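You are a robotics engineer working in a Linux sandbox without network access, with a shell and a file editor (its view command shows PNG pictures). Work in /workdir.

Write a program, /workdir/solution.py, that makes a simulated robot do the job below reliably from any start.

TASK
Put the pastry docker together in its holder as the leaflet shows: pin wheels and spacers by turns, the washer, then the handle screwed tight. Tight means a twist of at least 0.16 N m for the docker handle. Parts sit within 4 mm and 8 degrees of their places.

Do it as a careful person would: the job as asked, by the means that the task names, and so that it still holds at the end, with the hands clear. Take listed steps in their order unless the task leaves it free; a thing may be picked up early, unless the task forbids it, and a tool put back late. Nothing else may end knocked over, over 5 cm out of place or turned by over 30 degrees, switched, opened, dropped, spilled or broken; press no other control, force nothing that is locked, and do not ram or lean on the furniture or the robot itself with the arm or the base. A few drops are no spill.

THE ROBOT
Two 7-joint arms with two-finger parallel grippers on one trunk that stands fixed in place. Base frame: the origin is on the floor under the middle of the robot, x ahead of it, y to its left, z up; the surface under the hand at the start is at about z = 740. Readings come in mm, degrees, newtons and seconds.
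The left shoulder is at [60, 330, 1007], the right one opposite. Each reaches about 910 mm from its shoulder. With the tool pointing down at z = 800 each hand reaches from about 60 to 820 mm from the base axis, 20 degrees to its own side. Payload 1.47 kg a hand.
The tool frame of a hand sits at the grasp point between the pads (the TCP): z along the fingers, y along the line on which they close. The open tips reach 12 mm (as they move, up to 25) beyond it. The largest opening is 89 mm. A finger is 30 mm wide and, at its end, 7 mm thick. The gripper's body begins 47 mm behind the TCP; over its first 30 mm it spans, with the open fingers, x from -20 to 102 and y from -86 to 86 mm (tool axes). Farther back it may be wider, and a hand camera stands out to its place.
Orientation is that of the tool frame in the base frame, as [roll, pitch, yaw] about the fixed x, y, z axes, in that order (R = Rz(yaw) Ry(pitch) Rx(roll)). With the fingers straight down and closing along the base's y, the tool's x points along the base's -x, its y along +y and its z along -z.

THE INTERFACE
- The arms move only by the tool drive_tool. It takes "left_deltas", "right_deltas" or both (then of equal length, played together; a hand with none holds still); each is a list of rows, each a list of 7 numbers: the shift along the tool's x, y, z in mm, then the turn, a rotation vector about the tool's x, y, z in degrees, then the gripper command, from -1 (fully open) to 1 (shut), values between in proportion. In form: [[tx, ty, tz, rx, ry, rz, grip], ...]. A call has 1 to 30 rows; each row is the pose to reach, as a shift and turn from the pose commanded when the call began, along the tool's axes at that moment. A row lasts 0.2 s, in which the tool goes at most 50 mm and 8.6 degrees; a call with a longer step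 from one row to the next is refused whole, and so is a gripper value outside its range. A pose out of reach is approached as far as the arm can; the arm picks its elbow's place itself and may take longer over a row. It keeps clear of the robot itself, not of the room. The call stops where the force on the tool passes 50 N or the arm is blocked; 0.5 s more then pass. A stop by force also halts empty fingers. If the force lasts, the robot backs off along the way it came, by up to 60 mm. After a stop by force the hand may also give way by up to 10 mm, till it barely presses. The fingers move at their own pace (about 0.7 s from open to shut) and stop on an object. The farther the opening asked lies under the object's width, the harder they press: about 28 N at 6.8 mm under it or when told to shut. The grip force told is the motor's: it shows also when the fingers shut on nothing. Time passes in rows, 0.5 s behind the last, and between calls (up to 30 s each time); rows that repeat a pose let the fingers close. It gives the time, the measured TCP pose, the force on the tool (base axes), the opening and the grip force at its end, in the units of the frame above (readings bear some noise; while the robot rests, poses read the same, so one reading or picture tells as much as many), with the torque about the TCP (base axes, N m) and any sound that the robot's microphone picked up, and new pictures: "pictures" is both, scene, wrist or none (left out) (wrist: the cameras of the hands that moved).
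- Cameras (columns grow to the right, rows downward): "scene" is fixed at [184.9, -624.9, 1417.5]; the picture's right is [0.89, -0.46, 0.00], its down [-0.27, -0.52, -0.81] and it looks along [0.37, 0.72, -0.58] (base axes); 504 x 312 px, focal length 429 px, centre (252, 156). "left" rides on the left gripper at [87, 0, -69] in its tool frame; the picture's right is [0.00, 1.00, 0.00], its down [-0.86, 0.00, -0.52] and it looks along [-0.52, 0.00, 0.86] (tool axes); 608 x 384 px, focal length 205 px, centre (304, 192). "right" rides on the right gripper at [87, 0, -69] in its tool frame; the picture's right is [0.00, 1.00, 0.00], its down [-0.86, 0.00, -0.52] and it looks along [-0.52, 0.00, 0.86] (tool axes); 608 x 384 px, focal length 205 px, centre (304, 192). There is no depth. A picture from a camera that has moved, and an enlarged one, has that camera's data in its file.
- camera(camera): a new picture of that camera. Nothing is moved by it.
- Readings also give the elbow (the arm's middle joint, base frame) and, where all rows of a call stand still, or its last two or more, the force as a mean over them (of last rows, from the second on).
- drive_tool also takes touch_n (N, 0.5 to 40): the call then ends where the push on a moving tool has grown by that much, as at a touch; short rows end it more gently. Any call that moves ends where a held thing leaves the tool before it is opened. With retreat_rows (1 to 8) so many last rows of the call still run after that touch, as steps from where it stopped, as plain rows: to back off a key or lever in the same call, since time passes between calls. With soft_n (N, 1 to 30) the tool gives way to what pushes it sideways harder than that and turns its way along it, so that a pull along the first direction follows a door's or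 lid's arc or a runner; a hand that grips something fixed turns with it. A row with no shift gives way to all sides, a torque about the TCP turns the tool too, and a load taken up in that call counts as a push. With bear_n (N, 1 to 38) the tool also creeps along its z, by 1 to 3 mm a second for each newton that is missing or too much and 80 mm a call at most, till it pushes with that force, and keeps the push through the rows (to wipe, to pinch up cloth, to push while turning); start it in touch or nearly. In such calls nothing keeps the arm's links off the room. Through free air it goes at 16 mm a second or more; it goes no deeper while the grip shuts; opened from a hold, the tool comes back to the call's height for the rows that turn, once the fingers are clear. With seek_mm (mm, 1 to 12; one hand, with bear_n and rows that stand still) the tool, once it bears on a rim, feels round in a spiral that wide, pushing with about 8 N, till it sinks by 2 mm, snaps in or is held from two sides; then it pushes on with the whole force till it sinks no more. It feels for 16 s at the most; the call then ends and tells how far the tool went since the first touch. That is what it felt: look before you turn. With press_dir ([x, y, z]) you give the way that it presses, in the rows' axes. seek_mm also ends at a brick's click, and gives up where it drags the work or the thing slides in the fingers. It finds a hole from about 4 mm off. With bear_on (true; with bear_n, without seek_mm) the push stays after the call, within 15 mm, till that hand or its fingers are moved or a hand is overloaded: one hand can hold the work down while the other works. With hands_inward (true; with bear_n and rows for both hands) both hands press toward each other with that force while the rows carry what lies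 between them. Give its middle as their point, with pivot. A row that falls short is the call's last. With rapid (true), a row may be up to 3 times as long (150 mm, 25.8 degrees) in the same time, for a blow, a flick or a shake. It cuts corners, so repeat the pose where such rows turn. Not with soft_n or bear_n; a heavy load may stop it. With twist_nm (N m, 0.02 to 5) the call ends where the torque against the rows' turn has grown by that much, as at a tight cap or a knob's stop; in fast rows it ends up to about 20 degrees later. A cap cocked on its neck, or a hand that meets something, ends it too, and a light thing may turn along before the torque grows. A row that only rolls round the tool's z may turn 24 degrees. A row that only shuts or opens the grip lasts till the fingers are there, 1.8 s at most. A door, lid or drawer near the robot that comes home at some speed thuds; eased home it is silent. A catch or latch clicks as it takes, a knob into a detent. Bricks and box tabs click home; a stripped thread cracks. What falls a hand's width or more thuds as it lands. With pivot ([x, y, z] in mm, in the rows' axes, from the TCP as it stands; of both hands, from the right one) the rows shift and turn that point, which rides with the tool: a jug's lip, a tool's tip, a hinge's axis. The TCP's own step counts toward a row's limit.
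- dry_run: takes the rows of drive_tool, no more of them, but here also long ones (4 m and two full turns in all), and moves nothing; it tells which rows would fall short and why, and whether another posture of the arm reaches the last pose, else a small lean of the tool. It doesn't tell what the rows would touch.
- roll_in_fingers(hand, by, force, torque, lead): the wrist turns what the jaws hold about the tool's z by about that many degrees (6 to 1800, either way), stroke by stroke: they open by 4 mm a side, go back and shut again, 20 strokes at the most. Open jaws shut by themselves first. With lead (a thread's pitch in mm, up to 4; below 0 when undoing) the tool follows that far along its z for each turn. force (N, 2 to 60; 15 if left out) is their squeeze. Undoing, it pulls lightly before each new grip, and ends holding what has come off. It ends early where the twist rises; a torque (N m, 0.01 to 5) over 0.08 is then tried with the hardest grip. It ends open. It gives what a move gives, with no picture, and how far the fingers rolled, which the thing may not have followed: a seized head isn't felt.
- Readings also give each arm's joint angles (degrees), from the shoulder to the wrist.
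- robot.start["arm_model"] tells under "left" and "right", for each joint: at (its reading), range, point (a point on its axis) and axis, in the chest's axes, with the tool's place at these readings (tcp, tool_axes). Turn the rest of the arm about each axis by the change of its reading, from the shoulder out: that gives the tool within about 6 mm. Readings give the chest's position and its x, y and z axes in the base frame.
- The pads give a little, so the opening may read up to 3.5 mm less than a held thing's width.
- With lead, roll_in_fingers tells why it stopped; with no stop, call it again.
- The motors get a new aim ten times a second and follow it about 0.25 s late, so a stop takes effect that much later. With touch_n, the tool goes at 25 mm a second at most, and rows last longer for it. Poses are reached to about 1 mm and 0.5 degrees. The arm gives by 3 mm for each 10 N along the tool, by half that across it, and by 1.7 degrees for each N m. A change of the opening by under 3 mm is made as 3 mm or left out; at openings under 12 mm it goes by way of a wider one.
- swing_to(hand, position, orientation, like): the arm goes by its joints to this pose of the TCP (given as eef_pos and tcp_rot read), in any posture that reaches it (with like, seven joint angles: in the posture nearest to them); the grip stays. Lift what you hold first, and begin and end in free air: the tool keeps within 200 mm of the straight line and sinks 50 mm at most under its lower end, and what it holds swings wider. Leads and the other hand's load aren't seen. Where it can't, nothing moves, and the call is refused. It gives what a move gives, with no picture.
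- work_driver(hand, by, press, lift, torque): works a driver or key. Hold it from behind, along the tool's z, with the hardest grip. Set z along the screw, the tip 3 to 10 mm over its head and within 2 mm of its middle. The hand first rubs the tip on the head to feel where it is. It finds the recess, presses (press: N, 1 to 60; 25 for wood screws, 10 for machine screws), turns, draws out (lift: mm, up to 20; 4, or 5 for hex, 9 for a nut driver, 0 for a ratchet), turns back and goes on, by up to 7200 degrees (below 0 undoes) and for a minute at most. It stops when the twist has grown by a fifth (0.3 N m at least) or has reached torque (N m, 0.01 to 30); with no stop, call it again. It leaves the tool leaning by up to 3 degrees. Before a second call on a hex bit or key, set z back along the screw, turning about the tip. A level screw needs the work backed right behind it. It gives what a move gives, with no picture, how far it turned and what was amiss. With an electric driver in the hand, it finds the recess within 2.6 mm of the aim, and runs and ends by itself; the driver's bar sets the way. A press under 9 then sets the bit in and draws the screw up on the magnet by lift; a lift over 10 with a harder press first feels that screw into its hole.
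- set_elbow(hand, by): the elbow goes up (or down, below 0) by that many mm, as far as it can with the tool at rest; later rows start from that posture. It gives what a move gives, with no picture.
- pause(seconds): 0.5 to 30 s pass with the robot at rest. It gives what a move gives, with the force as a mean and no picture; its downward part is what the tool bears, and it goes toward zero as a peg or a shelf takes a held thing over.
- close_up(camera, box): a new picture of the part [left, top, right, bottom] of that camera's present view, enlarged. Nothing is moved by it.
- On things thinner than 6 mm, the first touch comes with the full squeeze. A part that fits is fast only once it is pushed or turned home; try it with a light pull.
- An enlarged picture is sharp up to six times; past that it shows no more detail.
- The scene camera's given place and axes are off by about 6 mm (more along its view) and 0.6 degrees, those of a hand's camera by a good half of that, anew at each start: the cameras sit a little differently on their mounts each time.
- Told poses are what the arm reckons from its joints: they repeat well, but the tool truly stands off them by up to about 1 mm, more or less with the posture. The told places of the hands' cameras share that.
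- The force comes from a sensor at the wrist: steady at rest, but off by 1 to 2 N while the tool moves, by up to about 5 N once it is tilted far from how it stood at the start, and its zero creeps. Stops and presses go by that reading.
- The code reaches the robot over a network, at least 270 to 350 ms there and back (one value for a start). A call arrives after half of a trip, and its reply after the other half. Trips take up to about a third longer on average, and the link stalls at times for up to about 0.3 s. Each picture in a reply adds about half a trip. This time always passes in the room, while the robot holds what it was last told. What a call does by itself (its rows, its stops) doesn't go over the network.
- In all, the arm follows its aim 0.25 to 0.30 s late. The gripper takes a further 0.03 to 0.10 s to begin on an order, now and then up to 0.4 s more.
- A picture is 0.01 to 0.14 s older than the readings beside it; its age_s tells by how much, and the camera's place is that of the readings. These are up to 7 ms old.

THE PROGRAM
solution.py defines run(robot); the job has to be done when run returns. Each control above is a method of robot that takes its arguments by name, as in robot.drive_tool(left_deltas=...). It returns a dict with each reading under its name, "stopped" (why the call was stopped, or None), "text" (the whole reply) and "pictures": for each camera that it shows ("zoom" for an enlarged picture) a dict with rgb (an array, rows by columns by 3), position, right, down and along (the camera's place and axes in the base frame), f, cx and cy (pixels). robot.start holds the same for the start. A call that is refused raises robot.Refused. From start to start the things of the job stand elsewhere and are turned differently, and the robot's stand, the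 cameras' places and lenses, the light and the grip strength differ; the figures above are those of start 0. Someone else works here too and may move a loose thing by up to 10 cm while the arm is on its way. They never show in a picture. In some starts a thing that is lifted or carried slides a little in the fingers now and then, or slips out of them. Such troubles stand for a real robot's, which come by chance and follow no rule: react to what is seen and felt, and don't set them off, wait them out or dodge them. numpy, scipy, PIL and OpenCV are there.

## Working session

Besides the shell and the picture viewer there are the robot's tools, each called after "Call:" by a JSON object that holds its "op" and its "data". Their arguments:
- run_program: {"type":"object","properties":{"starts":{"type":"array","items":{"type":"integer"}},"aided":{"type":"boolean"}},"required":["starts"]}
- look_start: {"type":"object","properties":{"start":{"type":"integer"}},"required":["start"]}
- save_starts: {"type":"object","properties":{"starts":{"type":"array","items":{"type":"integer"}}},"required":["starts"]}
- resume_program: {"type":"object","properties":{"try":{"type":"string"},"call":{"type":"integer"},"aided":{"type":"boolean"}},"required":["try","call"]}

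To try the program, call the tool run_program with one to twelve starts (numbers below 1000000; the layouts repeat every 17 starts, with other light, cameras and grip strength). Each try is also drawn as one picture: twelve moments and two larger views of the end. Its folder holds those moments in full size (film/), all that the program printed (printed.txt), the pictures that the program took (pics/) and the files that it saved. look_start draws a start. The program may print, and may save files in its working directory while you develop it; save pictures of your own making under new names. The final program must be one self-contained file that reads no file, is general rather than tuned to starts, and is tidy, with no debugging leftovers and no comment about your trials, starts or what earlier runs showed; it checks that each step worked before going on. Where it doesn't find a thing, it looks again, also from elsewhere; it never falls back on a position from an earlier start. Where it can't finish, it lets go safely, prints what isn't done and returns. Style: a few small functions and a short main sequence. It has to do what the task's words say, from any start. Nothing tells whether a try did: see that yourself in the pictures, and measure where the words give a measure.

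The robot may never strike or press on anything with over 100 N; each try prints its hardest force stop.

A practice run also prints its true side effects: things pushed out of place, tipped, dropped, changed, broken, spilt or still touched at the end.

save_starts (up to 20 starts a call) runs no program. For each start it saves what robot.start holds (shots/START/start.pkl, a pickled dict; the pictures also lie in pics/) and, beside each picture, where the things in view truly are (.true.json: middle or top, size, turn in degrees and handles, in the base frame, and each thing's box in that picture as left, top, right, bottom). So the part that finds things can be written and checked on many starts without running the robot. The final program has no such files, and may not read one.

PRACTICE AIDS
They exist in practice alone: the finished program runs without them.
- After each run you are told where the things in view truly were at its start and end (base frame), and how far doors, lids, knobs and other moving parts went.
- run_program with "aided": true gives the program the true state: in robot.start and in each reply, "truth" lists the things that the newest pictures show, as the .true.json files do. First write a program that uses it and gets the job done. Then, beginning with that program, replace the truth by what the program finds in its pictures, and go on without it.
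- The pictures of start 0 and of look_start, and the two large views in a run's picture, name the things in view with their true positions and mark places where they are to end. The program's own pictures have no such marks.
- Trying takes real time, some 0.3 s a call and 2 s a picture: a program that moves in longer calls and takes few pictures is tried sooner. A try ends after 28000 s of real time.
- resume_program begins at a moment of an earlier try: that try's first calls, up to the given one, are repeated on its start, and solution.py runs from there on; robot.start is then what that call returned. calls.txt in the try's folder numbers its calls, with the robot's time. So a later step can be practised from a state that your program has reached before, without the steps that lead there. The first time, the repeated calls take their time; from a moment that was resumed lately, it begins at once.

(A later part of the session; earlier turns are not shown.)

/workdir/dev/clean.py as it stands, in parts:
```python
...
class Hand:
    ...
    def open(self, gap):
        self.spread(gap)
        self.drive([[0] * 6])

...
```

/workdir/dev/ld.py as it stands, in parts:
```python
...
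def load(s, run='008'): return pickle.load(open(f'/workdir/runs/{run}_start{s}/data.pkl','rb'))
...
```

Call:
{"op": "run_program", "data": {"starts": [67,19,20,23,24,32,43,44,45,48], "aided": true}}

```text
start 67: the program ran to its end; ended at 1135 s after 609 calls; force stops 0; side effects: none; picture: runs/021_start67/film.png
truly, at the start (base frame, mm): pin wheel middle [675.0, 195.0, 767.0], turned -90.0 degrees; spacer middle [505.0, -130.0, 764.0], turned -90.0 degrees; pin wheel middle [675.0, 95.0, 767.0], turned -83.0 degrees; spacer middle [505.0, -195.0, 764.0], turned -90.0 degrees; pin wheel middle [585.0, 195.0, 767.0], turned -76.0 degrees; spacer middle [575.0, -130.0, 764.0], turned -90.0 degrees; pin wheel middle [585.0, 95.0, 767.0], turned -69.0 degrees; spacer middle [575.0, -195.0, 764.0], turned -90.0 degrees; pin wheel middle [502.0, 145.0, 767.0], turned -62.0 degrees; brass washer middle [655.0, -130.0, 764.0], turned -90.0 degrees; docker handle middle [659.0, -211.0, 768.0], turned -37.0 degrees; docker axle middle [590.0, -20.0, 844.0], turned -90.0 degrees; green prep board middle [590.0, -20.0, 770.0], turned -90.0 degrees
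truly, at the end (base frame, mm): pin wheel middle [580.0, 10.0, 871.0], turned -84.0 degrees; pin wheel middle [580.0, 10.0, 832.0], turned -75.0 degrees; spacer middle [580.0, 10.0, 881.0], turned -86.0 degrees; pin wheel middle [580.0, 9.0, 891.0], turned -69.0 degrees; pin wheel middle [580.0, 10.0, 852.0], turned -55.0 degrees; spacer middle [580.0, 10.0, 901.0], turned -86.0 degrees; pin wheel middle [580.0, 10.0, 911.0], turned 48.0 degrees; brass washer middle [653.0, 107.0, 756.0], turned 96.0 degrees; docker handle middle [667.0, -174.0, 768.0], turned -32.0 degrees; docker axle middle [580.0, 10.0, 844.0], turned -84.0 degrees
Not finished: the washer could not be picked up. Still to be fitted: washer, handle.

start 19: the program ran to its end; ended at 500 s after 270 calls; force stops 0; side effects: none; picture: runs/021_start19/film.png
truly, at the start (base frame, mm): pin wheel middle [725.0, 195.0, 767.0], turned -90.0 degrees; spacer middle [555.0, -130.0, 764.0], turned -90.0 degrees; pin wheel middle [725.0, 95.0, 767.0], turned -83.0 degrees; spacer middle [555.0, -195.0, 764.0], turned -90.0 degrees; pin wheel middle [635.0, 195.0, 767.0], turned -76.0 degrees; spacer middle [625.0, -130.0, 764.0], turned -90.0 degrees; pin wheel middle [635.0, 95.0, 767.0], turned -69.0 degrees; spacer middle [625.0, -195.0, 764.0], turned -90.0 degrees; pin wheel middle [552.0, 145.0, 767.0], turned -62.0 degrees; brass washer middle [705.0, -130.0, 764.0], turned -90.0 degrees; docker handle middle [745.0, -241.0, 769.0], turned 102.0 degrees; docker axle middle [640.0, -20.0, 844.0], turned -90.0 degrees
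truly, at the end (base frame, mm): pin wheel middle [640.0, -15.0, 872.0], turned -81.0 degrees; spacer middle [860.0, 223.0, 745.0], turned 32.0 degrees; pin wheel middle [650.0, 57.0, 760.0], turned -64.0 degrees; pin wheel middle [640.0, -15.0, 892.0], turned -56.0 degrees; pin wheel middle [639.0, -14.0, 852.0], turned -57.0 degrees; brass washer middle [705.0, -125.0, 764.0], turned -90.0 degrees; docker handle middle [745.0, -233.0, 769.0], turned 103.0 degrees
Not finished: no spacer was found within reach. Still to be fitted: spacer, pin wheel, washer, handle.

start 20: the program ran to its end; ended at 788 s after 374 calls; force stops 0; side effects: none; picture: runs/021_start20/film.png
truly, at the start (base frame, mm): pin wheel middle [675.0, 95.0, 767.0], turned -90.0 degrees; spacer middle [505.0, -230.0, 764.0], turned -90.0 degrees; pin wheel middle [675.0, -5.0, 767.0], turned -83.0 degrees; spacer middle [505.0, -295.0, 764.0], turned -90.0 degrees; pin wheel middle [585.0, 95.0, 767.0], turned -76.0 degrees; spacer middle [575.0, -230.0, 764.0], turned -90.0 degrees; pin wheel middle [585.0, -5.0, 767.0], turned -69.0 degrees; spacer middle [574.0, -295.0, 764.0], turned -91.0 degrees; pin wheel middle [502.0, 45.0, 767.0], turned -62.0 degrees; brass washer middle [655.0, -230.0, 764.0], turned -90.0 degrees; docker handle middle [599.0, -287.0, 768.0], turned -176.0 degrees; docker axle middle [590.0, -120.0, 844.0], turned -90.0 degrees
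truly, at the end (base frame, mm): pin wheel middle [591.0, -120.0, 871.0], turned -91.0 degrees; pin wheel middle [590.0, -120.0, 911.0], turned -82.0 degrees; pin wheel middle [590.0, -120.0, 891.0], turned -75.0 degrees; pin wheel middle [590.0, -120.0, 852.0], turned -66.0 degrees; spacer middle [590.0, -120.0, 901.0], turned 180.0 degrees; pin wheel middle [590.0, -120.0, 832.0], turned -60.0 degrees; brass washer middle [590.0, -120.0, 917.0], turned -90.0 degrees; docker handle middle [590.0, -120.0, 957.0], turned 12.0 degrees; docker axle middle [590.0, -120.0, 844.0], turned -90.0 degrees; green prep board middle [590.0, -120.0, 770.0], turned -90.0 degrees
The pastry docker is put together and its handle is tight.

start 23: the program ran to its end; ended at 799 s after 388 calls; force stops 0; side effects: none; picture: runs/021_start23/film.png
truly, at the start (base frame, mm): pin wheel middle [675.0, 195.0, 767.0], turned -90.0 degrees; spacer middle [505.0, -130.0, 764.0], turned -90.0 degrees; pin wheel middle [675.0, 95.0, 767.0], turned -83.0 degrees; spacer middle [505.0, -195.0, 764.0], turned -90.0 degrees; pin wheel middle [585.0, 195.0, 767.0], turned -76.0 degrees; spacer middle [575.0, -130.0, 764.0], turned -90.0 degrees; pin wheel middle [585.0, 95.0, 767.0], turned -69.0 degrees; spacer middle [575.0, -195.0, 764.0], turned -90.0 degrees; pin wheel middle [502.0, 145.0, 767.0], turned -62.0 degrees; brass washer middle [655.0, -130.0, 764.0], turned -90.0 degrees; docker handle middle [744.0, -188.0, 764.0], turned 71.0 degrees; docker axle middle [590.0, -20.0, 844.0], turned -90.0 degrees; green prep board middle [590.0, -20.0, 770.0], turned -90.0 degrees
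truly, at the end (base frame, mm): pin wheel middle [590.0, -21.0, 891.0], turned -93.0 degrees; pin wheel middle [590.0, -21.0, 832.0], turned -81.0 degrees; spacer middle [590.0, -21.0, 901.0], turned -78.0 degrees; pin wheel middle [590.0, -21.0, 911.0], turned -2.0 degrees; pin wheel middle [590.0, -21.0, 852.0], turned -60.0 degrees; pin wheel middle [590.0, -21.0, 871.0], turned -63.0 degrees; brass washer middle [590.0, -21.0, 917.0], turned -96.0 degrees; docker handle middle [590.0, -20.0, 957.0], turned -24.0 degrees; docker axle middle [590.0, -20.0, 844.0], turned -91.0 degrees
The pastry docker is put together and its handle is tight.

start 24: the program ran to its end; ended at 956 s after 451 calls; force stops 0; side effects: none; picture: runs/021_start24/film.png
truly, at the start (base frame, mm): pin wheel middle [725.0, 145.0, 767.0], turned -90.0 degrees; spacer middle [555.0, -180.0, 764.0], turned -90.0 degrees; pin wheel middle [725.0, 45.0, 767.0], turned -83.0 degrees; spacer middle [555.0, -245.0, 764.0], turned -90.0 degrees; pin wheel middle [635.0, 145.0, 767.0], turned -76.0 degrees; spacer middle [625.0, -180.0, 764.0], turned -90.0 degrees; pin wheel middle [635.0, 45.0, 767.0], turned -69.0 degrees; spacer middle [625.0, -245.0, 764.0], turned -90.0 degrees; pin wheel middle [552.0, 95.0, 767.0], turned -62.0 degrees; brass washer middle [705.0, -180.0, 764.0], turned -90.0 degrees; docker handle middle [658.0, -304.0, 768.0], turned -146.0 degrees; docker axle middle [640.0, -70.0, 844.0], turned -90.0 degrees; green prep board middle [640.0, -70.0, 770.0], turned -90.0 degrees
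truly, at the end (base frame, mm): pin wheel middle [640.0, -71.0, 911.0], turned -84.0 degrees; pin wheel middle [640.0, -71.0, 891.0], turned -96.0 degrees; pin wheel middle [640.0, -71.0, 871.0], turned -79.0 degrees; pin wheel middle [640.0, -70.0, 832.0], turned -66.0 degrees; spacer middle [640.0, -71.0, 901.0], turned -92.0 degrees; pin wheel middle [639.0, -71.0, 852.0], turned -59.0 degrees; brass washer middle [640.0, -71.0, 917.0], turned -89.0 degrees; docker handle middle [640.0, -70.0, 957.0], turned 115.0 degrees; docker axle middle [640.0, -70.0, 844.0], turned -90.0 degrees
The pastry docker is put together and its handle is tight.

start 32: the program ran to its end; ended at 967 s after 473 calls; force stops 0; side effects: none; picture: runs/021_start32/film.png
truly, at the start (base frame, mm): pin wheel middle [675.0, 295.0, 767.0], turned -90.0 degrees; spacer middle [505.0, -30.0, 764.0], turned -90.0 degrees; pin wheel middle [675.0, 195.0, 767.0], turned -83.0 degrees; spacer middle [505.0, -95.0, 764.0], turned -90.0 degrees; pin wheel middle [585.0, 295.0, 767.0], turned -76.0 degrees; spacer middle [575.0, -30.0, 764.0], turned -90.0 degrees; pin wheel middle [585.0, 195.0, 767.0], turned -69.0 degrees; spacer middle [575.0, -95.0, 764.0], turned -90.0 degrees; pin wheel middle [502.0, 245.0, 767.0], turned -62.0 degrees; brass washer middle [655.0, -30.0, 764.0], turned -90.0 degrees; docker handle middle [661.0, -76.0, 769.0], turned 32.0 degrees; docker axle middle [590.0, 80.0, 844.0], turned -90.0 degrees; green prep board middle [590.0, 80.0, 770.0], turned -90.0 degrees
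truly, at the end (base frame, mm): pin wheel middle [590.0, 80.0, 832.0], turned -92.0 degrees; pin wheel middle [590.0, 80.0, 891.0], turned -85.0 degrees; pin wheel middle [590.0, 80.0, 852.0], turned -39.0 degrees; pin wheel middle [590.0, 80.0, 911.0], turned -70.0 degrees; spacer middle [590.0, 80.0, 901.0], turned -90.0 degrees; pin wheel middle [590.0, 80.0, 871.0], turned -64.0 degrees; brass washer middle [590.0, 80.0, 917.0], turned 157.0 degrees; docker handle middle [590.0, 80.0, 957.0], turned -114.0 degrees; docker axle middle [590.0, 80.0, 844.0], turned -92.0 degrees; green prep board middle [590.0, 80.0, 770.0], turned -90.0 degrees
The pastry docker is put together and its handle is tight.

start 43: the program ran to its end; ended at 1190 s after 642 calls; force stops 1, the hardest at 55 N; side effects: none; picture: runs/021_start43/film.png
truly, at the start (base frame, mm): pin wheel middle [675.0, 95.0, 767.0], turned -90.0 degrees; spacer middle [505.0, -230.0, 764.0], turned -90.0 degrees; pin wheel middle [675.0, -5.0, 767.0], turned -83.0 degrees; spacer middle [505.0, -295.0, 764.0], turned -90.0 degrees; pin wheel middle [585.0, 95.0, 767.0], turned -76.0 degrees; spacer middle [575.0, -230.0, 764.0], turned -90.0 degrees; pin wheel middle [585.0, -5.0, 767.0], turned -69.0 degrees; spacer middle [575.0, -295.0, 764.0], turned -90.0 degrees; pin wheel middle [502.0, 45.0, 767.0], turned -62.0 degrees; brass washer middle [655.0, -230.0, 764.0], turned -90.0 degrees; docker handle middle [700.0, -351.0, 768.0], turned -173.0 degrees; docker axle middle [590.0, -120.0, 844.0], turned -90.0 degrees; green prep board middle [590.0, -120.0, 770.0], turned -90.0 degrees
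truly, at the end (base frame, mm): 
Not finished: no washer was found within reach. Still to be fitted: washer, handle.

start 44: the program ran to its end; ended at 1020 s after 490 calls; force stops 0; side effects: none; picture: runs/021_start44/film.png
truly, at the start (base frame, mm): pin wheel middle [675.0, 145.0, 767.0], turned -90.0 degrees; spacer middle [505.0, -180.0, 764.0], turned -90.0 degrees; pin wheel middle [675.0, 45.0, 767.0], turned -83.0 degrees; spacer middle [505.0, -245.0, 764.0], turned -90.0 degrees; pin wheel middle [585.0, 145.0, 767.0], turned -76.0 degrees; spacer middle [575.0, -180.0, 764.0], turned -90.0 degrees; pin wheel middle [585.0, 45.0, 767.0], turned -69.0 degrees; spacer middle [574.0, -246.0, 764.0], turned -91.0 degrees; pin wheel middle [502.0, 95.0, 767.0], turned -62.0 degrees; brass washer middle [655.0, -180.0, 764.0], turned -90.0 degrees; docker handle middle [620.0, -243.0, 769.0], turned -111.0 degrees; docker axle middle [590.0, -70.0, 844.0], turned -90.0 degrees; green prep board middle [590.0, -70.0, 770.0], turned -90.0 degrees
truly, at the end (base frame, mm): pin wheel middle [599.0, -68.0, 832.0], turned -90.0 degrees; pin wheel middle [598.0, -68.0, 891.0], turned -83.0 degrees; pin wheel middle [598.0, -68.0, 871.0], turned -74.0 degrees; pin wheel middle [598.0, -68.0, 911.0], turned 80.0 degrees; spacer middle [598.0, -68.0, 901.0], turned -48.0 degrees; pin wheel middle [598.0, -68.0, 852.0], turned -60.0 degrees; brass washer middle [598.0, -68.0, 917.0], turned -24.0 degrees; docker handle middle [598.0, -68.0, 957.0], turned -26.0 degrees; docker axle middle [598.0, -68.0, 844.0], turned -90.0 degrees; green prep board middle [598.0, -68.0, 770.0], turned -88.0 degrees
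The pastry docker is put together and its handle is tight.

start 45: the program ran to its end; ended at 972 s after 437 calls; force stops 0; side effects: none; picture: runs/021_start45/film.png
truly, at the start (base frame, mm): pin wheel middle [675.0, 195.0, 767.0], turned -90.0 degrees; spacer middle [505.0, -130.0, 764.0], turned -90.0 degrees; pin wheel middle [675.0, 95.0, 767.0], turned -83.0 degrees; spacer middle [505.0, -195.0, 764.0], turned -90.0 degrees; pin wheel middle [585.0, 195.0, 767.0], turned -76.0 degrees; spacer middle [575.0, -130.0, 764.0], turned -90.0 degrees; pin wheel middle [585.0, 95.0, 767.0], turned -69.0 degrees; spacer middle [575.0, -195.0, 764.0], turned -90.0 degrees; pin wheel middle [502.0, 145.0, 767.0], turned -62.0 degrees; brass washer middle [655.0, -130.0, 764.0], turned -90.0 degrees; docker handle middle [685.0, -243.0, 768.0], turned 147.0 degrees; docker axle middle [590.0, -20.0, 844.0], turned -90.0 degrees
truly, at the end (base frame, mm): pin wheel middle [590.0, -20.0, 852.0], turned -92.0 degrees; spacer middle [590.0, -20.0, 901.0], turned -159.0 degrees; pin wheel middle [590.0, -20.0, 871.0], turned -34.0 degrees; pin wheel middle [590.0, -20.0, 891.0], turned 58.0 degrees; pin wheel middle [590.0, -20.0, 911.0], turned -93.0 degrees; pin wheel middle [590.0, -20.0, 832.0], turned -64.0 degrees; brass washer middle [590.0, -20.0, 917.0], turned -70.0 degrees; docker handle middle [590.0, -20.0, 957.0], turned -156.0 degrees; docker axle middle [590.0, -20.0, 844.0], turned -92.0 degrees
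The pastry docker is put together and its handle is tight.

start 48: the program ran to its end; ended at 978 s after 471 calls; force stops 0; side effects: none; picture: runs/021_start48/film.png
truly, at the start (base frame, mm): pin wheel middle [675.0, 145.0, 767.0], turned -90.0 degrees; spacer middle [505.0, -180.0, 764.0], turned -90.0 degrees; pin wheel middle [675.0, 45.0, 767.0], turned -83.0 degrees; spacer middle [505.0, -245.0, 764.0], turned -90.0 degrees; pin wheel middle [585.0, 145.0, 767.0], turned -76.0 degrees; spacer middle [575.0, -180.0, 764.0], turned -90.0 degrees; pin wheel middle [585.0, 45.0, 767.0], turned -69.0 degrees; spacer middle [575.0, -245.0, 764.0], turned -90.0 degrees; pin wheel middle [502.0, 95.0, 767.0], turned -62.0 degrees; brass washer middle [655.0, -180.0, 764.0], turned -90.0 degrees; docker handle middle [671.0, -251.0, 768.0], turned -120.0 degrees; docker axle middle [590.0, -70.0, 844.0], turned -90.0 degrees; green prep board middle [590.0, -70.0, 770.0], turned -90.0 degrees
truly, at the end (base frame, mm): pin wheel middle [590.0, -71.0, 911.0], turned -43.0 degrees; pin wheel middle [590.0, -71.0, 832.0], turned -80.0 degrees; pin wheel middle [590.0, -70.0, 891.0], turned -76.0 degrees; pin wheel middle [590.0, -71.0, 852.0], turned -70.0 degrees; spacer middle [590.0, -71.0, 901.0], turned -95.0 degrees; pin wheel middle [589.0, -71.0, 871.0], turned -62.0 degrees; brass washer middle [590.0, -71.0, 917.0], turned -76.0 degrees; docker handle middle [590.0, -70.0, 957.0], turned 114.0 degrees; docker axle middle [590.0, -70.0, 844.0], turned -90.0 degrees; green prep board middle [590.0, -70.0, 770.0], turned -90.0 degrees
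The pastry docker is put together and its handle is tight.
```

```bash
cd /workdir; cat > dev/shift.py <<'E'
import sys,glob,pickle,numpy as np
for run in sys.argv[1:]:
    last=None; out=[]
    for f in sorted(glob.glob(run+'/dbg/*.pkl')):
        T=pickle.load(open(f,'rb'))['truth'] or []
        a=[t['centre'] for t in T if t['name']=='docker axle']
        if a:
            if last is not None and np.linalg.norm(np.subtract(a[0],last[0]))>1.6: out.append('%s->%s %s'%(last[1],f.split('/')[-1][:-4],np.subtract(a[0],last[0])))
            last=(a[0],f.split('/')[-1][:3])
    print(run,out)
E
python dev/shift.py runs/021_start* runs/015_start*; for s in 67 43; do echo == $s; grep -E "DROPPED|DRAG|plan_drag.*\(|pick False|take False|left the|passed|SHORT|TAMP|set_down" runs/021_start$s/log.txt | cut -c1-135 | head -34; done
```

```text
runs/021_start19 ['205->218_axle [0. 6. 0.]']
runs/021_start20 []
runs/021_start23 []
runs/021_start24 []
runs/021_start32 []
runs/021_start43 []
runs/021_start44 ['337->350_axle [ 1. -2.  0.]', '363->370_axle [8. 3. 0.]']
runs/021_start45 []
runs/021_start48 []
runs/021_start67 ['429->442_axle [0. 2. 0.]', '483->495_axle [-6. 19.  0.]', '536->550_axle [-3.  8.  0.]']
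runs/015_start0 []
runs/015_start1 []
runs/015_start12 []
runs/015_start15 []
runs/015_start2 []
runs/015_start3 []
runs/015_start5 []
runs/015_start9 []
== 67
[72 127s]   DROPPED pin wheel at [-57.8 105.   39.4] gap 0.0
[116 200s]   DROPPED spacer at [ 0.7 -0.1 28.6] gap 0.0
[122 212s]   TAMP [590.1 -19.8 895. ]
[275 485s]   DROPPED washer at [ 0.1  8.2 37.2] gap 0.0
[280 495s]   TAMP [590.5 -18.  941.4]
[291 503s]   plan_drag right (270, 25, 1, 0)
[299 532s]   DRAG [ 614.  -163.8  832.1]
[318 570s]     drive_tool right [614.3, -133.0, 781.6] gap 0.0 ['stopped in row 1 (right hand): the held thing left the tool; the comma
[318 570s]   take False [ 614.3 -133.   781.6] gap 0.0 washer [ 612.8 -133.   756.7] tilt 0.0 az 0 match 0.83 err [-1.2  0.   0.7] true
[320 573s]   pick False gap 41.6
[331 586s]   plan_drag right (285, 25, 1, 0)
[338 609s]   DRAG [ 644.9 -186.1  831.6]
[358 648s]     drive_tool right [636.9, -157.3, 942.1] gap 0.0 ['heard: thud', 'stopped in row 5 (right hand): the held thing left the 
[379 682s]     drive_tool right [590.2, -12.2, 975.4] gap 0.0 ['heard: thud', 'stopped in row 5 (right hand): the held thing left the t
[384 691s]   TAMP [591.3 -21.6 941.3]
[391 698s]   plan_drag left (60, 25, -1, 0)
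[399 721s]   DRAG [693.6  74.3 831.9]
[417 755s]     drive_tool left [677.7, 46.8, 796.9] gap 0.0 ['stopped in row 4 (left hand): the held thing left the tool; the commanded
[419 758s]   pick False gap 42.3
[429 774s]   plan_drag left (90, 25, -1, 0)
[436 795s]     SHORT left [688.3  87.2 790.1] [688.5  95.2 787.4] turn off None
[437 797s]   DRAG [688.5 116.2 831.7]
[453 828s]   take False [687.8  74.  781.8] gap 0.0 washer [688.2  75.5 756. ] tilt 0.0 az 0 match 0.79 err [ 0.2  0.5 -0. ] truetilt 0
[455 832s]   pick False gap 42.1
[471 864s]     drive_tool left [690.9, 71.8, 782.0] gap 0.0 ['stopped in row 1 (left hand): the held thing left the tool; the commanded
[471 864s]   take False [690.9  71.8 782. ] gap 0.0 washer [690.   72.5 756.9] tilt 0.0 az 0 match 0.85 err [ 0.  -1.5  0.9] truetilt 0
[473 867s]   pick False gap 42.1
[483 881s]   plan_drag left (105, 25, -1, 0)
[489 900s]     SHORT left [685.8 125.2 789.9] [684.8 133.  785.7] turn off None
[490 901s]   DRAG [678.3 151.4 831.7]
[506 931s]   take False [687.5 113.  784.9] gap 2.1 washer [684.3 112.1 755.9] tilt 1.3 az -18 match 0.79 err [-0.7 -0.9 -0.1] truetilt
[508 935s]     SHORT left [684.3 112.1 834.9] [683.  111.2 830.1] turn off None
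[508 935s]   pick False gap 42.1
[524 965s]   take False [683.4  96.8 781.9] gap 0.0 washer [683.2  98.  756.6] tilt 0.0 az 0 match 0.82 err [ 0.2 -2.   0.6] truetilt 0
== 43
[160 280s]   DROPPED pin wheel at [ 64.9 161.7  42. ] gap 0.0
[201 355s]   DROPPED spacer at [ -5.4 -53.9  40.9] gap 0.0
[211 363s]   plan_drag right (285, 25, 1, 0)
[218 390s]   DRAG [ 599.4 -284.4  843.9]
[229 403s]   plan_drag right (210, 25, 1, 0)
[236 427s]   DRAG [ 519.8 -248.   843.3]
[247 440s]   plan_drag right (210, 25, -1, 0)
[255 471s]   DRAG [ 522.4 -250.7  843.5]
[267 489s]   plan_drag right (315, 25, -1, 0)
[274 513s]   DRAG [ 634.3 -264.9  845.8]
[291 544s]   take False [ 599.8 -225.9  779.2] gap 0.0 spacer [ 599.3 -225.6  761. ] tilt 0.0 az 0 match 0.64 err [0.3 0.4 1. ] truetil
[293 547s]   pick False gap 36.0
[304 560s]   plan_drag right (255, 25, 1, 0)
[311 583s]   DRAG [ 630.  -372.5  839.1]
[376 696s]   DROPPED washer at [ 0.1  8.5 37.5] gap 0.0
[381 705s]   TAMP [ 591.2 -118.2  941.3]
[391 714s]   plan_drag right (285, 35, 1, 0)
[399 739s]   DRAG [ 638.  -241.4  826.8]
[417 778s]     drive_tool right [629.4, -201.7, 781.5] gap 0.0 ['stopped in row 1 (right hand): the held thing left the tool; the comma
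[417 778s]   take False [ 629.4 -201.7  781.5] gap 0.0 washer [ 629.3 -202.   756.8] tilt 0.0 az 0 match 0.82 err [ 0.3 -0.   0.8] true
[419 781s]   pick False gap 42.4
[430 797s]   plan_drag right (330, 25, 1, 0)
[438 825s]     SHORT right [ 700.1 -222.9  832.5] [ 684.9 -213.7  796.1] turn off None
[438 825s]   DRAG [ 684.9 -213.7  796.1]
[458 863s]     drive_tool right [615.6, -140.6, 976.2] gap 0.0 ['heard: thud', 'stopped in row 3 (right hand): the held thing left the 
[463 872s]   TAMP [ 589.5 -118.6  941.1]
[473 881s]   plan_drag right (330, 25, 1, 0)
[481 908s]     SHORT right [ 699.2 -219.9  831.9] [ 685.6 -212.5  804.2] turn off None
[481 908s]   DRAG [ 685.6 -212.5  804.2]
[499 943s]     drive_tool right [672.0, -202.3, 781.6] gap 0.0 ['stopped in row 1 (right hand): the held thing left the tool; the comma
[501 946s]   pick False gap 42.0
[512 958s]   plan_drag right (255, 25, 1, 0)
[519 980s]   DRAG [ 670.1 -272.1  832.3]
[536 1010s]     drive_tool right [682.2, -241.9, 781.7] gap 0.0 ['stopped in row 1 (right hand): the held thing left the tool; the comm
```

```bash
cd /workdir; wc -l dev/p*.py; cat dev/p1_vision.py
```

```text
  372 dev/p1_vision.py
  183 dev/p2_hand.py
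  442 dev/p3_job.py
  997 total
"""Puts the pastry docker together: pin wheels and spacers by turns, the washer, then the handle.

Things are found by colour and pattern in the hand cameras and then located by fitting their
outlines to close-ups. Lengths are in mm and angles in degrees, in the base frame unless noted.
"""
from collections import namedtuple
from itertools import product

import cv2
import numpy as np
from scipy.signal import fftconvolve
from scipy.spatial.transform import Rotation, Slerp

# A turned part: its outer profile and visible rims as (radius, height), and the least match that counts.
Shape = namedtuple("Shape", "name radius length profile rims bore pins least")
Thing = namedtuple("Thing", "shape centre turn match")

WHEEL = Shape("pin wheel", 28.5, 10, [(20, -5), (21, -4), (21, 4), (20, 5)],
              [(21, -4), (21, 4), (17.5, 5), (11, 5), (6.5, 5), (5.5, 4)], 5.5, 18, 0.26)
SPACER = Shape("spacer", 12, 10, [(11.4, -5), (12, -4.4), (12, 4.4), (11.4, 5)],
               [(r, s * h) for r, h in ((12, 4.4), (11.4, 5), (6.5, 5), (5.5, 4)) for s in (-1, 1)], 5.5, 0, 0.4)
WASHER = Shape("washer", 15, 2, [(14.6, -1), (15, -0.6), (15, 0.6), (14.6, 1)],
               [(15, -0.6), (15, 0.6), (14.6, 1), (5.9, 1), (5.5, 0.6), (5.5, -0.6)], 5.5, 0, 0.35)
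HANDLE = Shape("handle", 14.5, 73,
               [(12.8, -36.5), (12.8, -24), (12.3, -23.5), (14.4, -2), (14.4, 23.5), (11, 33), (4, 36.5)],
               [(12.8, -36.5), (12.3, -23.5), (11, 33)], 0, 0, 0.42)
COLLAR = Shape("collar", 13, 8, [(13, -4), (13, 4)], [(13, 4)], 0, 0, 0.25)
RINGS = [WHEEL, SPACER] * 4 + [WHEEL, WASHER]
PARTS = RINGS + [HANDLE]

# Colours as (log red / green, log blue / green), relative to the board's.
COLOURS = {"board": (0, 0), "grey": (0.37, 0.24), "handle": (0.6, -0.12), "washer": (0.58, -0.65), "spacer": (0, 0.68)}
BOARD_GREEN = np.array([-0.35, -0.27])
TABLE_TOP = 740.0
BOARD_TOP = TABLE_TOP + 15
COLLAR_TOP = BOARD_TOP + 72
AXLE_TOP = BOARD_TOP + 177
THREAD_PITCH = 1.25
TIGHT_NM = 0.26
TRAVEL_HEIGHT = AXLE_TOP + 43
DRAG = 45
UP = np.array([0.0, 0.0, 1.0])


# ---------------------------------------------------------------- geometry

def unit(v):
    return v / np.maximum(np.linalg.norm(v, axis=-1, keepdims=True), 1e-9)


def polar(radius, angle, height=0.0):
    angle = np.radians(angle)
    return np.stack(np.broadcast_arrays(radius * np.cos(angle), radius * np.sin(angle), height), -1)


def azimuth(v):
    return np.degrees(np.arctan2(v[1], v[0]))


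def wrap(angle):
    return (angle + 180) % 360 - 180


def between(a, b):
    return np.degrees(np.arccos(np.clip(unit(a) @ unit(b), -1, 1)))


def turned(axis, angle):
    return Rotation.from_euler(axis, angle, degrees=True).as_matrix()


def aligning(source, target):
    """The smallest rotation that takes one direction to another."""
    return Rotation.align_vectors([target], [source])[0].as_matrix()


def strokes_along(points, step):
    """A polyline cut into short strokes."""
    pieces = []
    for a, b in zip(points[:-1], points[1:]):
        marks = np.linspace(a, b, max(1, round(np.linalg.norm(np.subtract(b, a)) / step)) + 1)
        pieces.append(np.stack([marks[:-1], marks[1:]], 1))
    return np.concatenate(pieces)


def outline(shape, eye):
    """The edges of a shape that show from an eye, as strokes, both in the shape's own frame."""
    strokes = []
    for radius, height in shape.rims:
        rim = polar(radius, np.linspace(0, 360, max(20, int(2.5 * radius))), height)
        strokes.append(np.stack([rim[:-1], rim[1:]], 1))
    for (r0, h0), (r1, h1) in zip(shape.profile[:-1], shape.profile[1:]):
        graze = (r0 + (eye[2] - h0) * (r1 - r0) / (h1 - h0)) / max(np.hypot(*eye[:2]), 1e-6)
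        if abs(graze) < 1 and h1 - h0 > 0.9:
            for angle in azimuth(eye) + np.degrees(np.arccos(graze)) * np.array([-1, 1]):
                strokes.append(strokes_along([polar(r0, angle, h0), polar(r1, angle, h1)], 1.8))
    for pin in polar(1.0, np.linspace(0, 360, shape.pins, endpoint=False)):
        wide = unit(np.cross(pin, eye))
        corners = [22 * pin - 2.7 * wide, 28.8 * pin - 1.3 * wide, 28.8 * pin + 1.3 * wide, 22 * pin + 2.7 * wide]
        strokes.append(strokes_along(corners, 3))
    strokes = np.concatenate(strokes)
    middles = strokes.mean(1)
    sight = middles + np.geomspace(0.5, 80, 24)[:, None, None] * unit(eye - middles)
    off_axis = np.hypot(sight[..., 0], sight[..., 1])
    radii, heights = np.transpose(shape.profile)
    solid = (off_axis < np.interp(sight[..., 2], heights, radii, 0, 0) - 0.15) & (off_axis >= 1.03 * shape.bore)
    return strokes[~solid.any(0)]


def stack_top(stack):
    return COLLAR_TOP + 0.99 * sum(shape.length for shape in stack)


def axle_shape(stack):
    """What shows of the axle above a stack of rings, with the topmost of them; its origin is the tip."""
    below, top = ([COLLAR] + stack)[-1], stack_top(stack) - AXLE_TOP
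    profile, rims = ([(r, h + top - below.length / 2) for r, h in pairs] for pairs in (below.profile, below.rims))
    shaft = [(5, top + 0.1), (5, -13.5), (3.8, -12), (3.8, -1), (3, 0)]
    return Shape("axle", 5, -top, profile + shaft, rims + shaft[:2] + shaft[-1:], 0, 0, 0.25)


def finger_outline(gap):
    """The edges of both fingers as the hand's camera sees them, in the tool frame."""
    lines = [([(12, 0, 10.4), (-12, 0, 10.4)], 1.5), ([(-13.8, 0, 8.5), (-13.8, 0, -24)], 1.5),
             ([(15, 3, 10.9), (15, 7.4, 10.9)], 0.5), ([(15, 7.75, 10.2), (15, 8.05, -4.5)], 1.5),
             ([(15, 9, -7), (15, 9.4, -20)], 1.5)]
    finger = np.concatenate([strokes_along(*line) for line in lines]) + [0, gap / 2, 0]
    return np.concatenate([finger, finger * [1, -1, 1]])


def surface(thing):
    """Points on a thing's outer wall."""
    shape = thing.shape
    heights = np.linspace(-shape.length / 2, shape.length / 2, max(2, shape.length // 5))
    radii = np.interp(heights, *np.transpose(shape.profile)[::-1]) + (7.5 if shape.pins else 0)
    return polar(radii[:, None], np.arange(0, 360, 15), heights[:, None]).reshape(-1, 3) @ thing.turn.T + thing.centre


# ---------------------------------------------------------------- pictures

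class View:
    """A picture together with its camera."""

    def __init__(self, picture, shift=0.0, green=BOARD_GREEN):
        self.light = np.log(picture["rgb"].astype(np.float32) + 10)
        self.eye = np.asarray(picture["position"], float) + shift
        self.axes = np.array([picture["right"], picture["down"], picture["along"]], float)
        self.focal = picture["f"]
        self.middle = np.array([picture["cx"], picture["cy"]]) - 0.5
        self.green = green
        self.blurred = {}

    def pixel(self, points):
        local = (points - self.eye) @ self.axes.T
        return local[..., :2] / np.maximum(local[..., 2:], 1.0) * self.focal + self.middle

    def scale(self, point):
        """Pixels per mm at a point."""
        return self.focal / max((point - self.eye) @ self.axes[2], 1.0)

    def at_height(self, point, height):
        """Where the line of sight through a point crosses a level."""
        return self.eye + (point - self.eye) * (height - self.eye[2]) / (point[..., 2:] - self.eye[2])

    def sample(self, layer, points):
        return cv2.remap(layer, np.float32(self.pixel(points)), None, cv2.INTER_LINEAR)

    def hue(self):
        light = cv2.GaussianBlur(self.light, (0, 0), 0.8)
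        return light[..., ::2] - light[..., 1:2]

    def colour(self, name):
        """1 where the picture is nearest to the named colour, else 0."""
        hue = self.hue() - np.float32(self.green)
        distances = [np.sum((hue - np.float32(colour)) ** 2, 2) for colour in COLOURS.values()]
        return np.float32(np.argmin(distances, 0) == list(COLOURS).index(name))

    def ridges(self):
        """Edges thinned to lines: their strength, and their direction as a doubled angle."""
        light = cv2.GaussianBlur(np.log(np.exp(self.light) + 10), (0, 0), 1.3)
        slope = cv2.Sobel(light, -1, 1, 0, scale=0.125) + 1j * cv2.Sobel(light, -1, 0, 1, scale=0.125)
        doubled = (slope ** 2).sum(2)
        steep, across = np.float32(np.sqrt(np.abs(doubled))), np.exp(0.5j * np.angle(doubled))
        rows, columns = np.indices(steep.shape)
        sides = [cv2.remap(steep, np.float32(columns + s * across.real), np.float32(rows + s * across.imag),
                           cv2.INTER_LINEAR) for s in (-1, 1)]
        noise = 0.012 + 2 * np.median(steep)
        lines = -across ** 2 * (steep >= np.maximum(*sides)) * steep ** 2 / (steep ** 2 + noise ** 2)
        return np.float32(np.dstack([lines.real, lines.imag]))

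    def edges(self, blur):
        """The edge lines, widened to about that many pixels."""
        blur = 2 ** (round(2 * np.log2(max(blur, 1.0))) / 2)
        if not self.blurred:
            self.blurred[0] = self.ridges()
        if blur not in self.blurred:
            wide = cv2.GaussianBlur(self.blurred[0], (0, 0), blur) * np.float32(2.5 * blur)
            self.blurred[blur] = wide / np.maximum(np.linalg.norm(wide, axis=2, keepdims=True), 1)
        return self.blurred[blur]

    def match(self, strokes, blur):
        """For each set of strokes, the share that lies along edges of the picture."""
        ends = np.float32(self.pixel(strokes))
        dx, dy = np.moveaxis(ends[:, :, 1] - ends[:, :, 0], -1, 0)
        seen = cv2.remap(self.edges(blur), (ends[:, :, 0] + ends[:, :, 1]) / 2, None, cv2.INTER_LINEAR)
        return np.mean((seen[..., 0] * (dx * dx - dy * dy) + seen[..., 1] * 2 * dx * dy) / (dx * dx + dy * dy + 1e-9), 1)


def fit(model, views, centre, turn, spread, twists):
    """Searches round a pose for the one whose strokes best match the views: (centre, turn, match).

    The rows of spread are the shifts to expect; twists holds the turns to expect about the model's axes.
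    """
    random = np.random.default_rng(0)
    scatter = np.diag(np.r_[0, 0, 0, np.radians(twists) ** 2])
    scatter[:3, :3] = np.transpose(spread) @ spread
    weights = np.log(26 / np.arange(1, 26)) / np.log(26 / np.arange(1, 26)).sum()
    for step in range(15):
        tries = random.multivariate_normal(np.zeros(6), scatter, 2500 if step < 2 else 350, check_valid="ignore")
        tries[0] = 0
        turns = turn @ Rotation.from_rotvec(tries[:, 3:]).as_matrix()
        matches = 0
        for view in views:
            strokes = model(turn.T @ (view.eye - centre)).reshape(-1, 3) @ turns.transpose(0, 2, 1)
            strokes = (strokes + (centre + tries[:, :3])[:, None]).reshape(len(tries), -1, 2, 3)
            matches = matches + view.match(strokes, view.scale(centre) * max(1.3 * 0.8 ** step, 0.25)) / len(views)
        best = tries[np.argsort(-matches)[:25]]
        move = best[0] if step < 2 else weights @ best
        scatter = 0.25 * scatter + 0.75 * (best - move).T @ ((best - move) * weights[:, None])
        centre, turn = centre + move[:3], turn @ Rotation.from_rotvec(move[3:]).as_matrix()
    return centre, turn, float(matches.max())


def refit(view, thing, shift, tilt):
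    """A thing's pose as a view shows it, from a guess that is good to about that shift and tilt."""
    shape = thing.shape
    sight = aligning(UP, unit(thing.centre - view.eye)).T
    spread = sight * [[shift], [shift], [1.7 * shift]]
    pose = fit(lambda eye: outline(shape, eye), [view], thing.centre, thing.turn, spread, [tilt, tilt, 8 * bool(shape.pins)])
    return Thing(shape, *pose)


def locate(view, thing):
    """A thing's pose from a close guess; it counts as leaning otherwise only if that matches clearly better."""
    fits = [refit(view, thing, *doubt) for doubt in ((3, 0), (2.5, 4), (6, 12))]
    return max(fits, key=lambda seen: seen.match - min(between(seen.turn[:, 2], thing.turn[:, 2]), 5) / 70)


def believable(thing):
    return thing.match > thing.shape.least


def lean(thing):
    """The angle between a thing's axis and the vertical, whichever end is up."""
    return 90 - abs(90 - between(thing.turn[:, 2], UP))


def level_grid(centre, reach, height):
    """Points 1 mm apart on a level square."""
    steps = np.arange(-reach, reach + 1.0)
    return np.dstack(np.broadcast_arrays(centre[0] + steps[:, None], centre[1] + steps, height))


def board_corners(views):
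    """The corners of the green board's top, or None if the views don't show it."""
    grid = level_grid([600, 0], 600, BOARD_TOP)
    green = np.uint8(np.max([view.sample(view.colour("board"), grid) for view in views], 0) > 0.5)
    count, labels, stats, _ = cv2.connectedComponentsWithStats(cv2.morphologyEx(green, cv2.MORPH_OPEN, np.ones((9, 9))))
    if count < 2 or stats[1:, cv2.CC_STAT_AREA].max() < 30000:
        return None
    points = grid[labels == 1 + np.argmax(stats[1:, cv2.CC_STAT_AREA])][:, :2]
    return cv2.boxPoints(cv2.minAreaRect(np.float32(points)))


def inside(corners, point):
    """How far a point lies within an outline; negative outside."""
    return cv2.pointPolygonTest(corners, (float(point[0]), float(point[1])), True)


def likeness(view, shape, grid):
    """How much each place of a level grid looks like the middle of such a part; over 1 is a likely one.

    A wheel shows by the pattern of its pins or, if it leans, as a pale patch with green round it.
    """
    if not shape.pins:
        share = cv2.GaussianBlur(view.sample(view.colour(shape.name), grid), (0, 0), 0.7 * shape.radius)
        return share / (0.025 if shape is WASHER else 0.2)
    around = level_grid([0, 0], 36, 0)[..., :2] @ [1, 1j]
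    band = np.exp(-0.5 * ((np.abs(around) - 25) / 2.5) ** 2)
    light = view.sample(view.light[..., 0], grid)
    fine = light - cv2.GaussianBlur(light, (0, 0), 3)
    pins = np.abs(fftconvolve(fine, band * np.exp(1j * shape.pins * np.angle(around)) / band.sum(), "same"))
    contrast = np.sqrt(np.abs(fftconvolve(fine ** 2, band / band.sum(), "same")))
    disc, rim = np.abs(around) < 20, np.abs(np.abs(around) - 32) < 4
    patch = np.minimum(fftconvolve(view.sample(view.colour("grey"), grid), disc / disc.sum(), "same"),
                       fftconvolve(view.sample(view.colour("board"), grid), rim / rim.sum(), "same"))
    return np.maximum(cv2.GaussianBlur(pins / (contrast + 0.02), (0, 0), 2) / 0.205, 0.85 + patch / 4)


def sightings(view, shape, centre, reach):
    """The places near the centre where the view seems to show such a part, the likeliest first."""
    grid = level_grid(centre, reach, BOARD_TOP + 11)
    like = np.float32(likeness(view, shape, grid))
    size = 2 * int(0.8 * shape.radius) + 1
    peaks = (like >= cv2.dilate(like, np.ones((size, size)))) & (like > 1)
    found = []
    for value, point in sorted(zip(like[peaks], grid[peaks]), key=lambda peak: -peak[0]):
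        if all(np.linalg.norm(point - other) > 1.5 * shape.radius for other in found):
            found.append(point)
    return found


def guesses(view, shape, point):
    """The ways in which a part seen near that point may be lying, the likeliest first."""
    if shape is not HANDLE:
        facing, high = azimuth(view.eye - point), view.at_height(point, BOARD_TOP + shape.radius)
        on_edge = [Thing(shape, high, aligning(UP, polar(1, facing + angle)), 0) for angle in range(-75, 90, 30)]
        return [Thing(shape, point, np.eye(3), 0)] + on_edge
    grid = level_grid(point, 55, BOARD_TOP + shape.radius)
    wood = grid[view.sample(view.colour("handle"), grid) > 0.5]
    if len(wood) < 200:
        return []
    middle, along = wood.mean(0), np.linalg.eigh(np.cov(wood.T))[1][:, -1]
    lying = [Thing(shape, middle - 6 * tail, aligning(UP, tail), 0) for tail in (along, -along)]
    return lying + [Thing(shape, view.at_height(middle, BOARD_TOP + 46) - 9.5 * UP, np.eye(3), 0)]


def merit(view, thing):
    """A thing's match, less if it neither stands nor lies, more if the handle's wooden end is where wood shows."""
    score = thing.match - min(lean(thing), 90 - lean(thing), 20) / 150
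    if thing.shape is not HANDLE:
        return score
    ends = thing.centre + np.array([-33, -30, -27, 27, 30, 33]).reshape(2, 3, 1) * thing.turn[:, 2]
    ferrule, tail = view.sample(view.colour("handle"), ends).mean(1)
    return score + 0.12 * (tail - ferrule)


def plausible(view, thing):
    """Whether a thing can be resting like that. Any round patch fits a handle seen end-on, any line a disc seen edge-on."""
    facing = abs(thing.turn[:, 2] @ unit(thing.centre - view.eye))
    vague = facing > 0.93 and lean(thing) > 10 if thing.shape is HANDLE else facing < 0.17 and thing.shape is not SPACER
    return believable(thing) and not vague and TABLE_TOP - 14 < surface(thing)[:, 2].min() < BOARD_TOP + 28


def recognise(view, shape, point):
    """The part that a close-up shows near that point, or None."""
    fits = []
    for guess in guesses(view, shape, point):
        fits += [refit(view, guess, 4, doubt) for doubt in (0, 10)]
        if shape is not HANDLE and any(thing.match > 1.4 * shape.least and lean(thing) < 10 for thing in fits):
            break
    return max((thing for thing in fits if plausible(view, thing)), key=lambda thing: merit(view, thing), default=None)


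def clutter(view, thing, corners):
    """Points on what stands on the board round a thing: the pale wheels, and the green pegs with their curved edges."""
    grid = level_grid(view.at_height(thing.centre, BOARD_TOP + 7), 55, BOARD_TOP + 7)
    light = view.sample(cv2.GaussianBlur(view.light[..., 1], (0, 0), 0.5 * view.scale(thing.centre)), grid)
    down, across = np.gradient(light) * cv2.erode(np.uint8(view.sample(view.colour("board"), grid) > 0.5), np.ones((3, 3)))
    a, b, c = (cv2.GaussianBlur(term, (0, 0), 2) for term in (down ** 2, across ** 2, down * across))
    pegs = (a + b - np.hypot(a - b, 2 * c)) / 2 > 0.058 ** 2
    wheels = cv2.erode(view.sample(view.colour("grey"), grid), np.ones((3, 3))) > 0.5
    own, margin = cv2.convexHull(np.float32(view.at_height(surface(thing), BOARD_TOP + 7)[:, :2])), 7 if thing.shape.pins else 3
    points = [point for point in grid[pegs | wheels][::2] if inside(own, point) < -margin and inside(corners, point) > 8]
    return np.reshape(points, (-1, 3)) + 4 * UP


def roughness(view, grid):
    """Near 0 where a level grid lies on bare board; higher at pegs, parts and beyond the board."""
    light = view.sample(view.light[..., 1], grid)
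    relief = np.abs(cv2.GaussianBlur(light, (0, 0), 1.2) - cv2.GaussianBlur(light, (0, 0), 4))
    return np.minimum(relief + 1 - view.sample(view.colour("board"), grid), 0.15)
```

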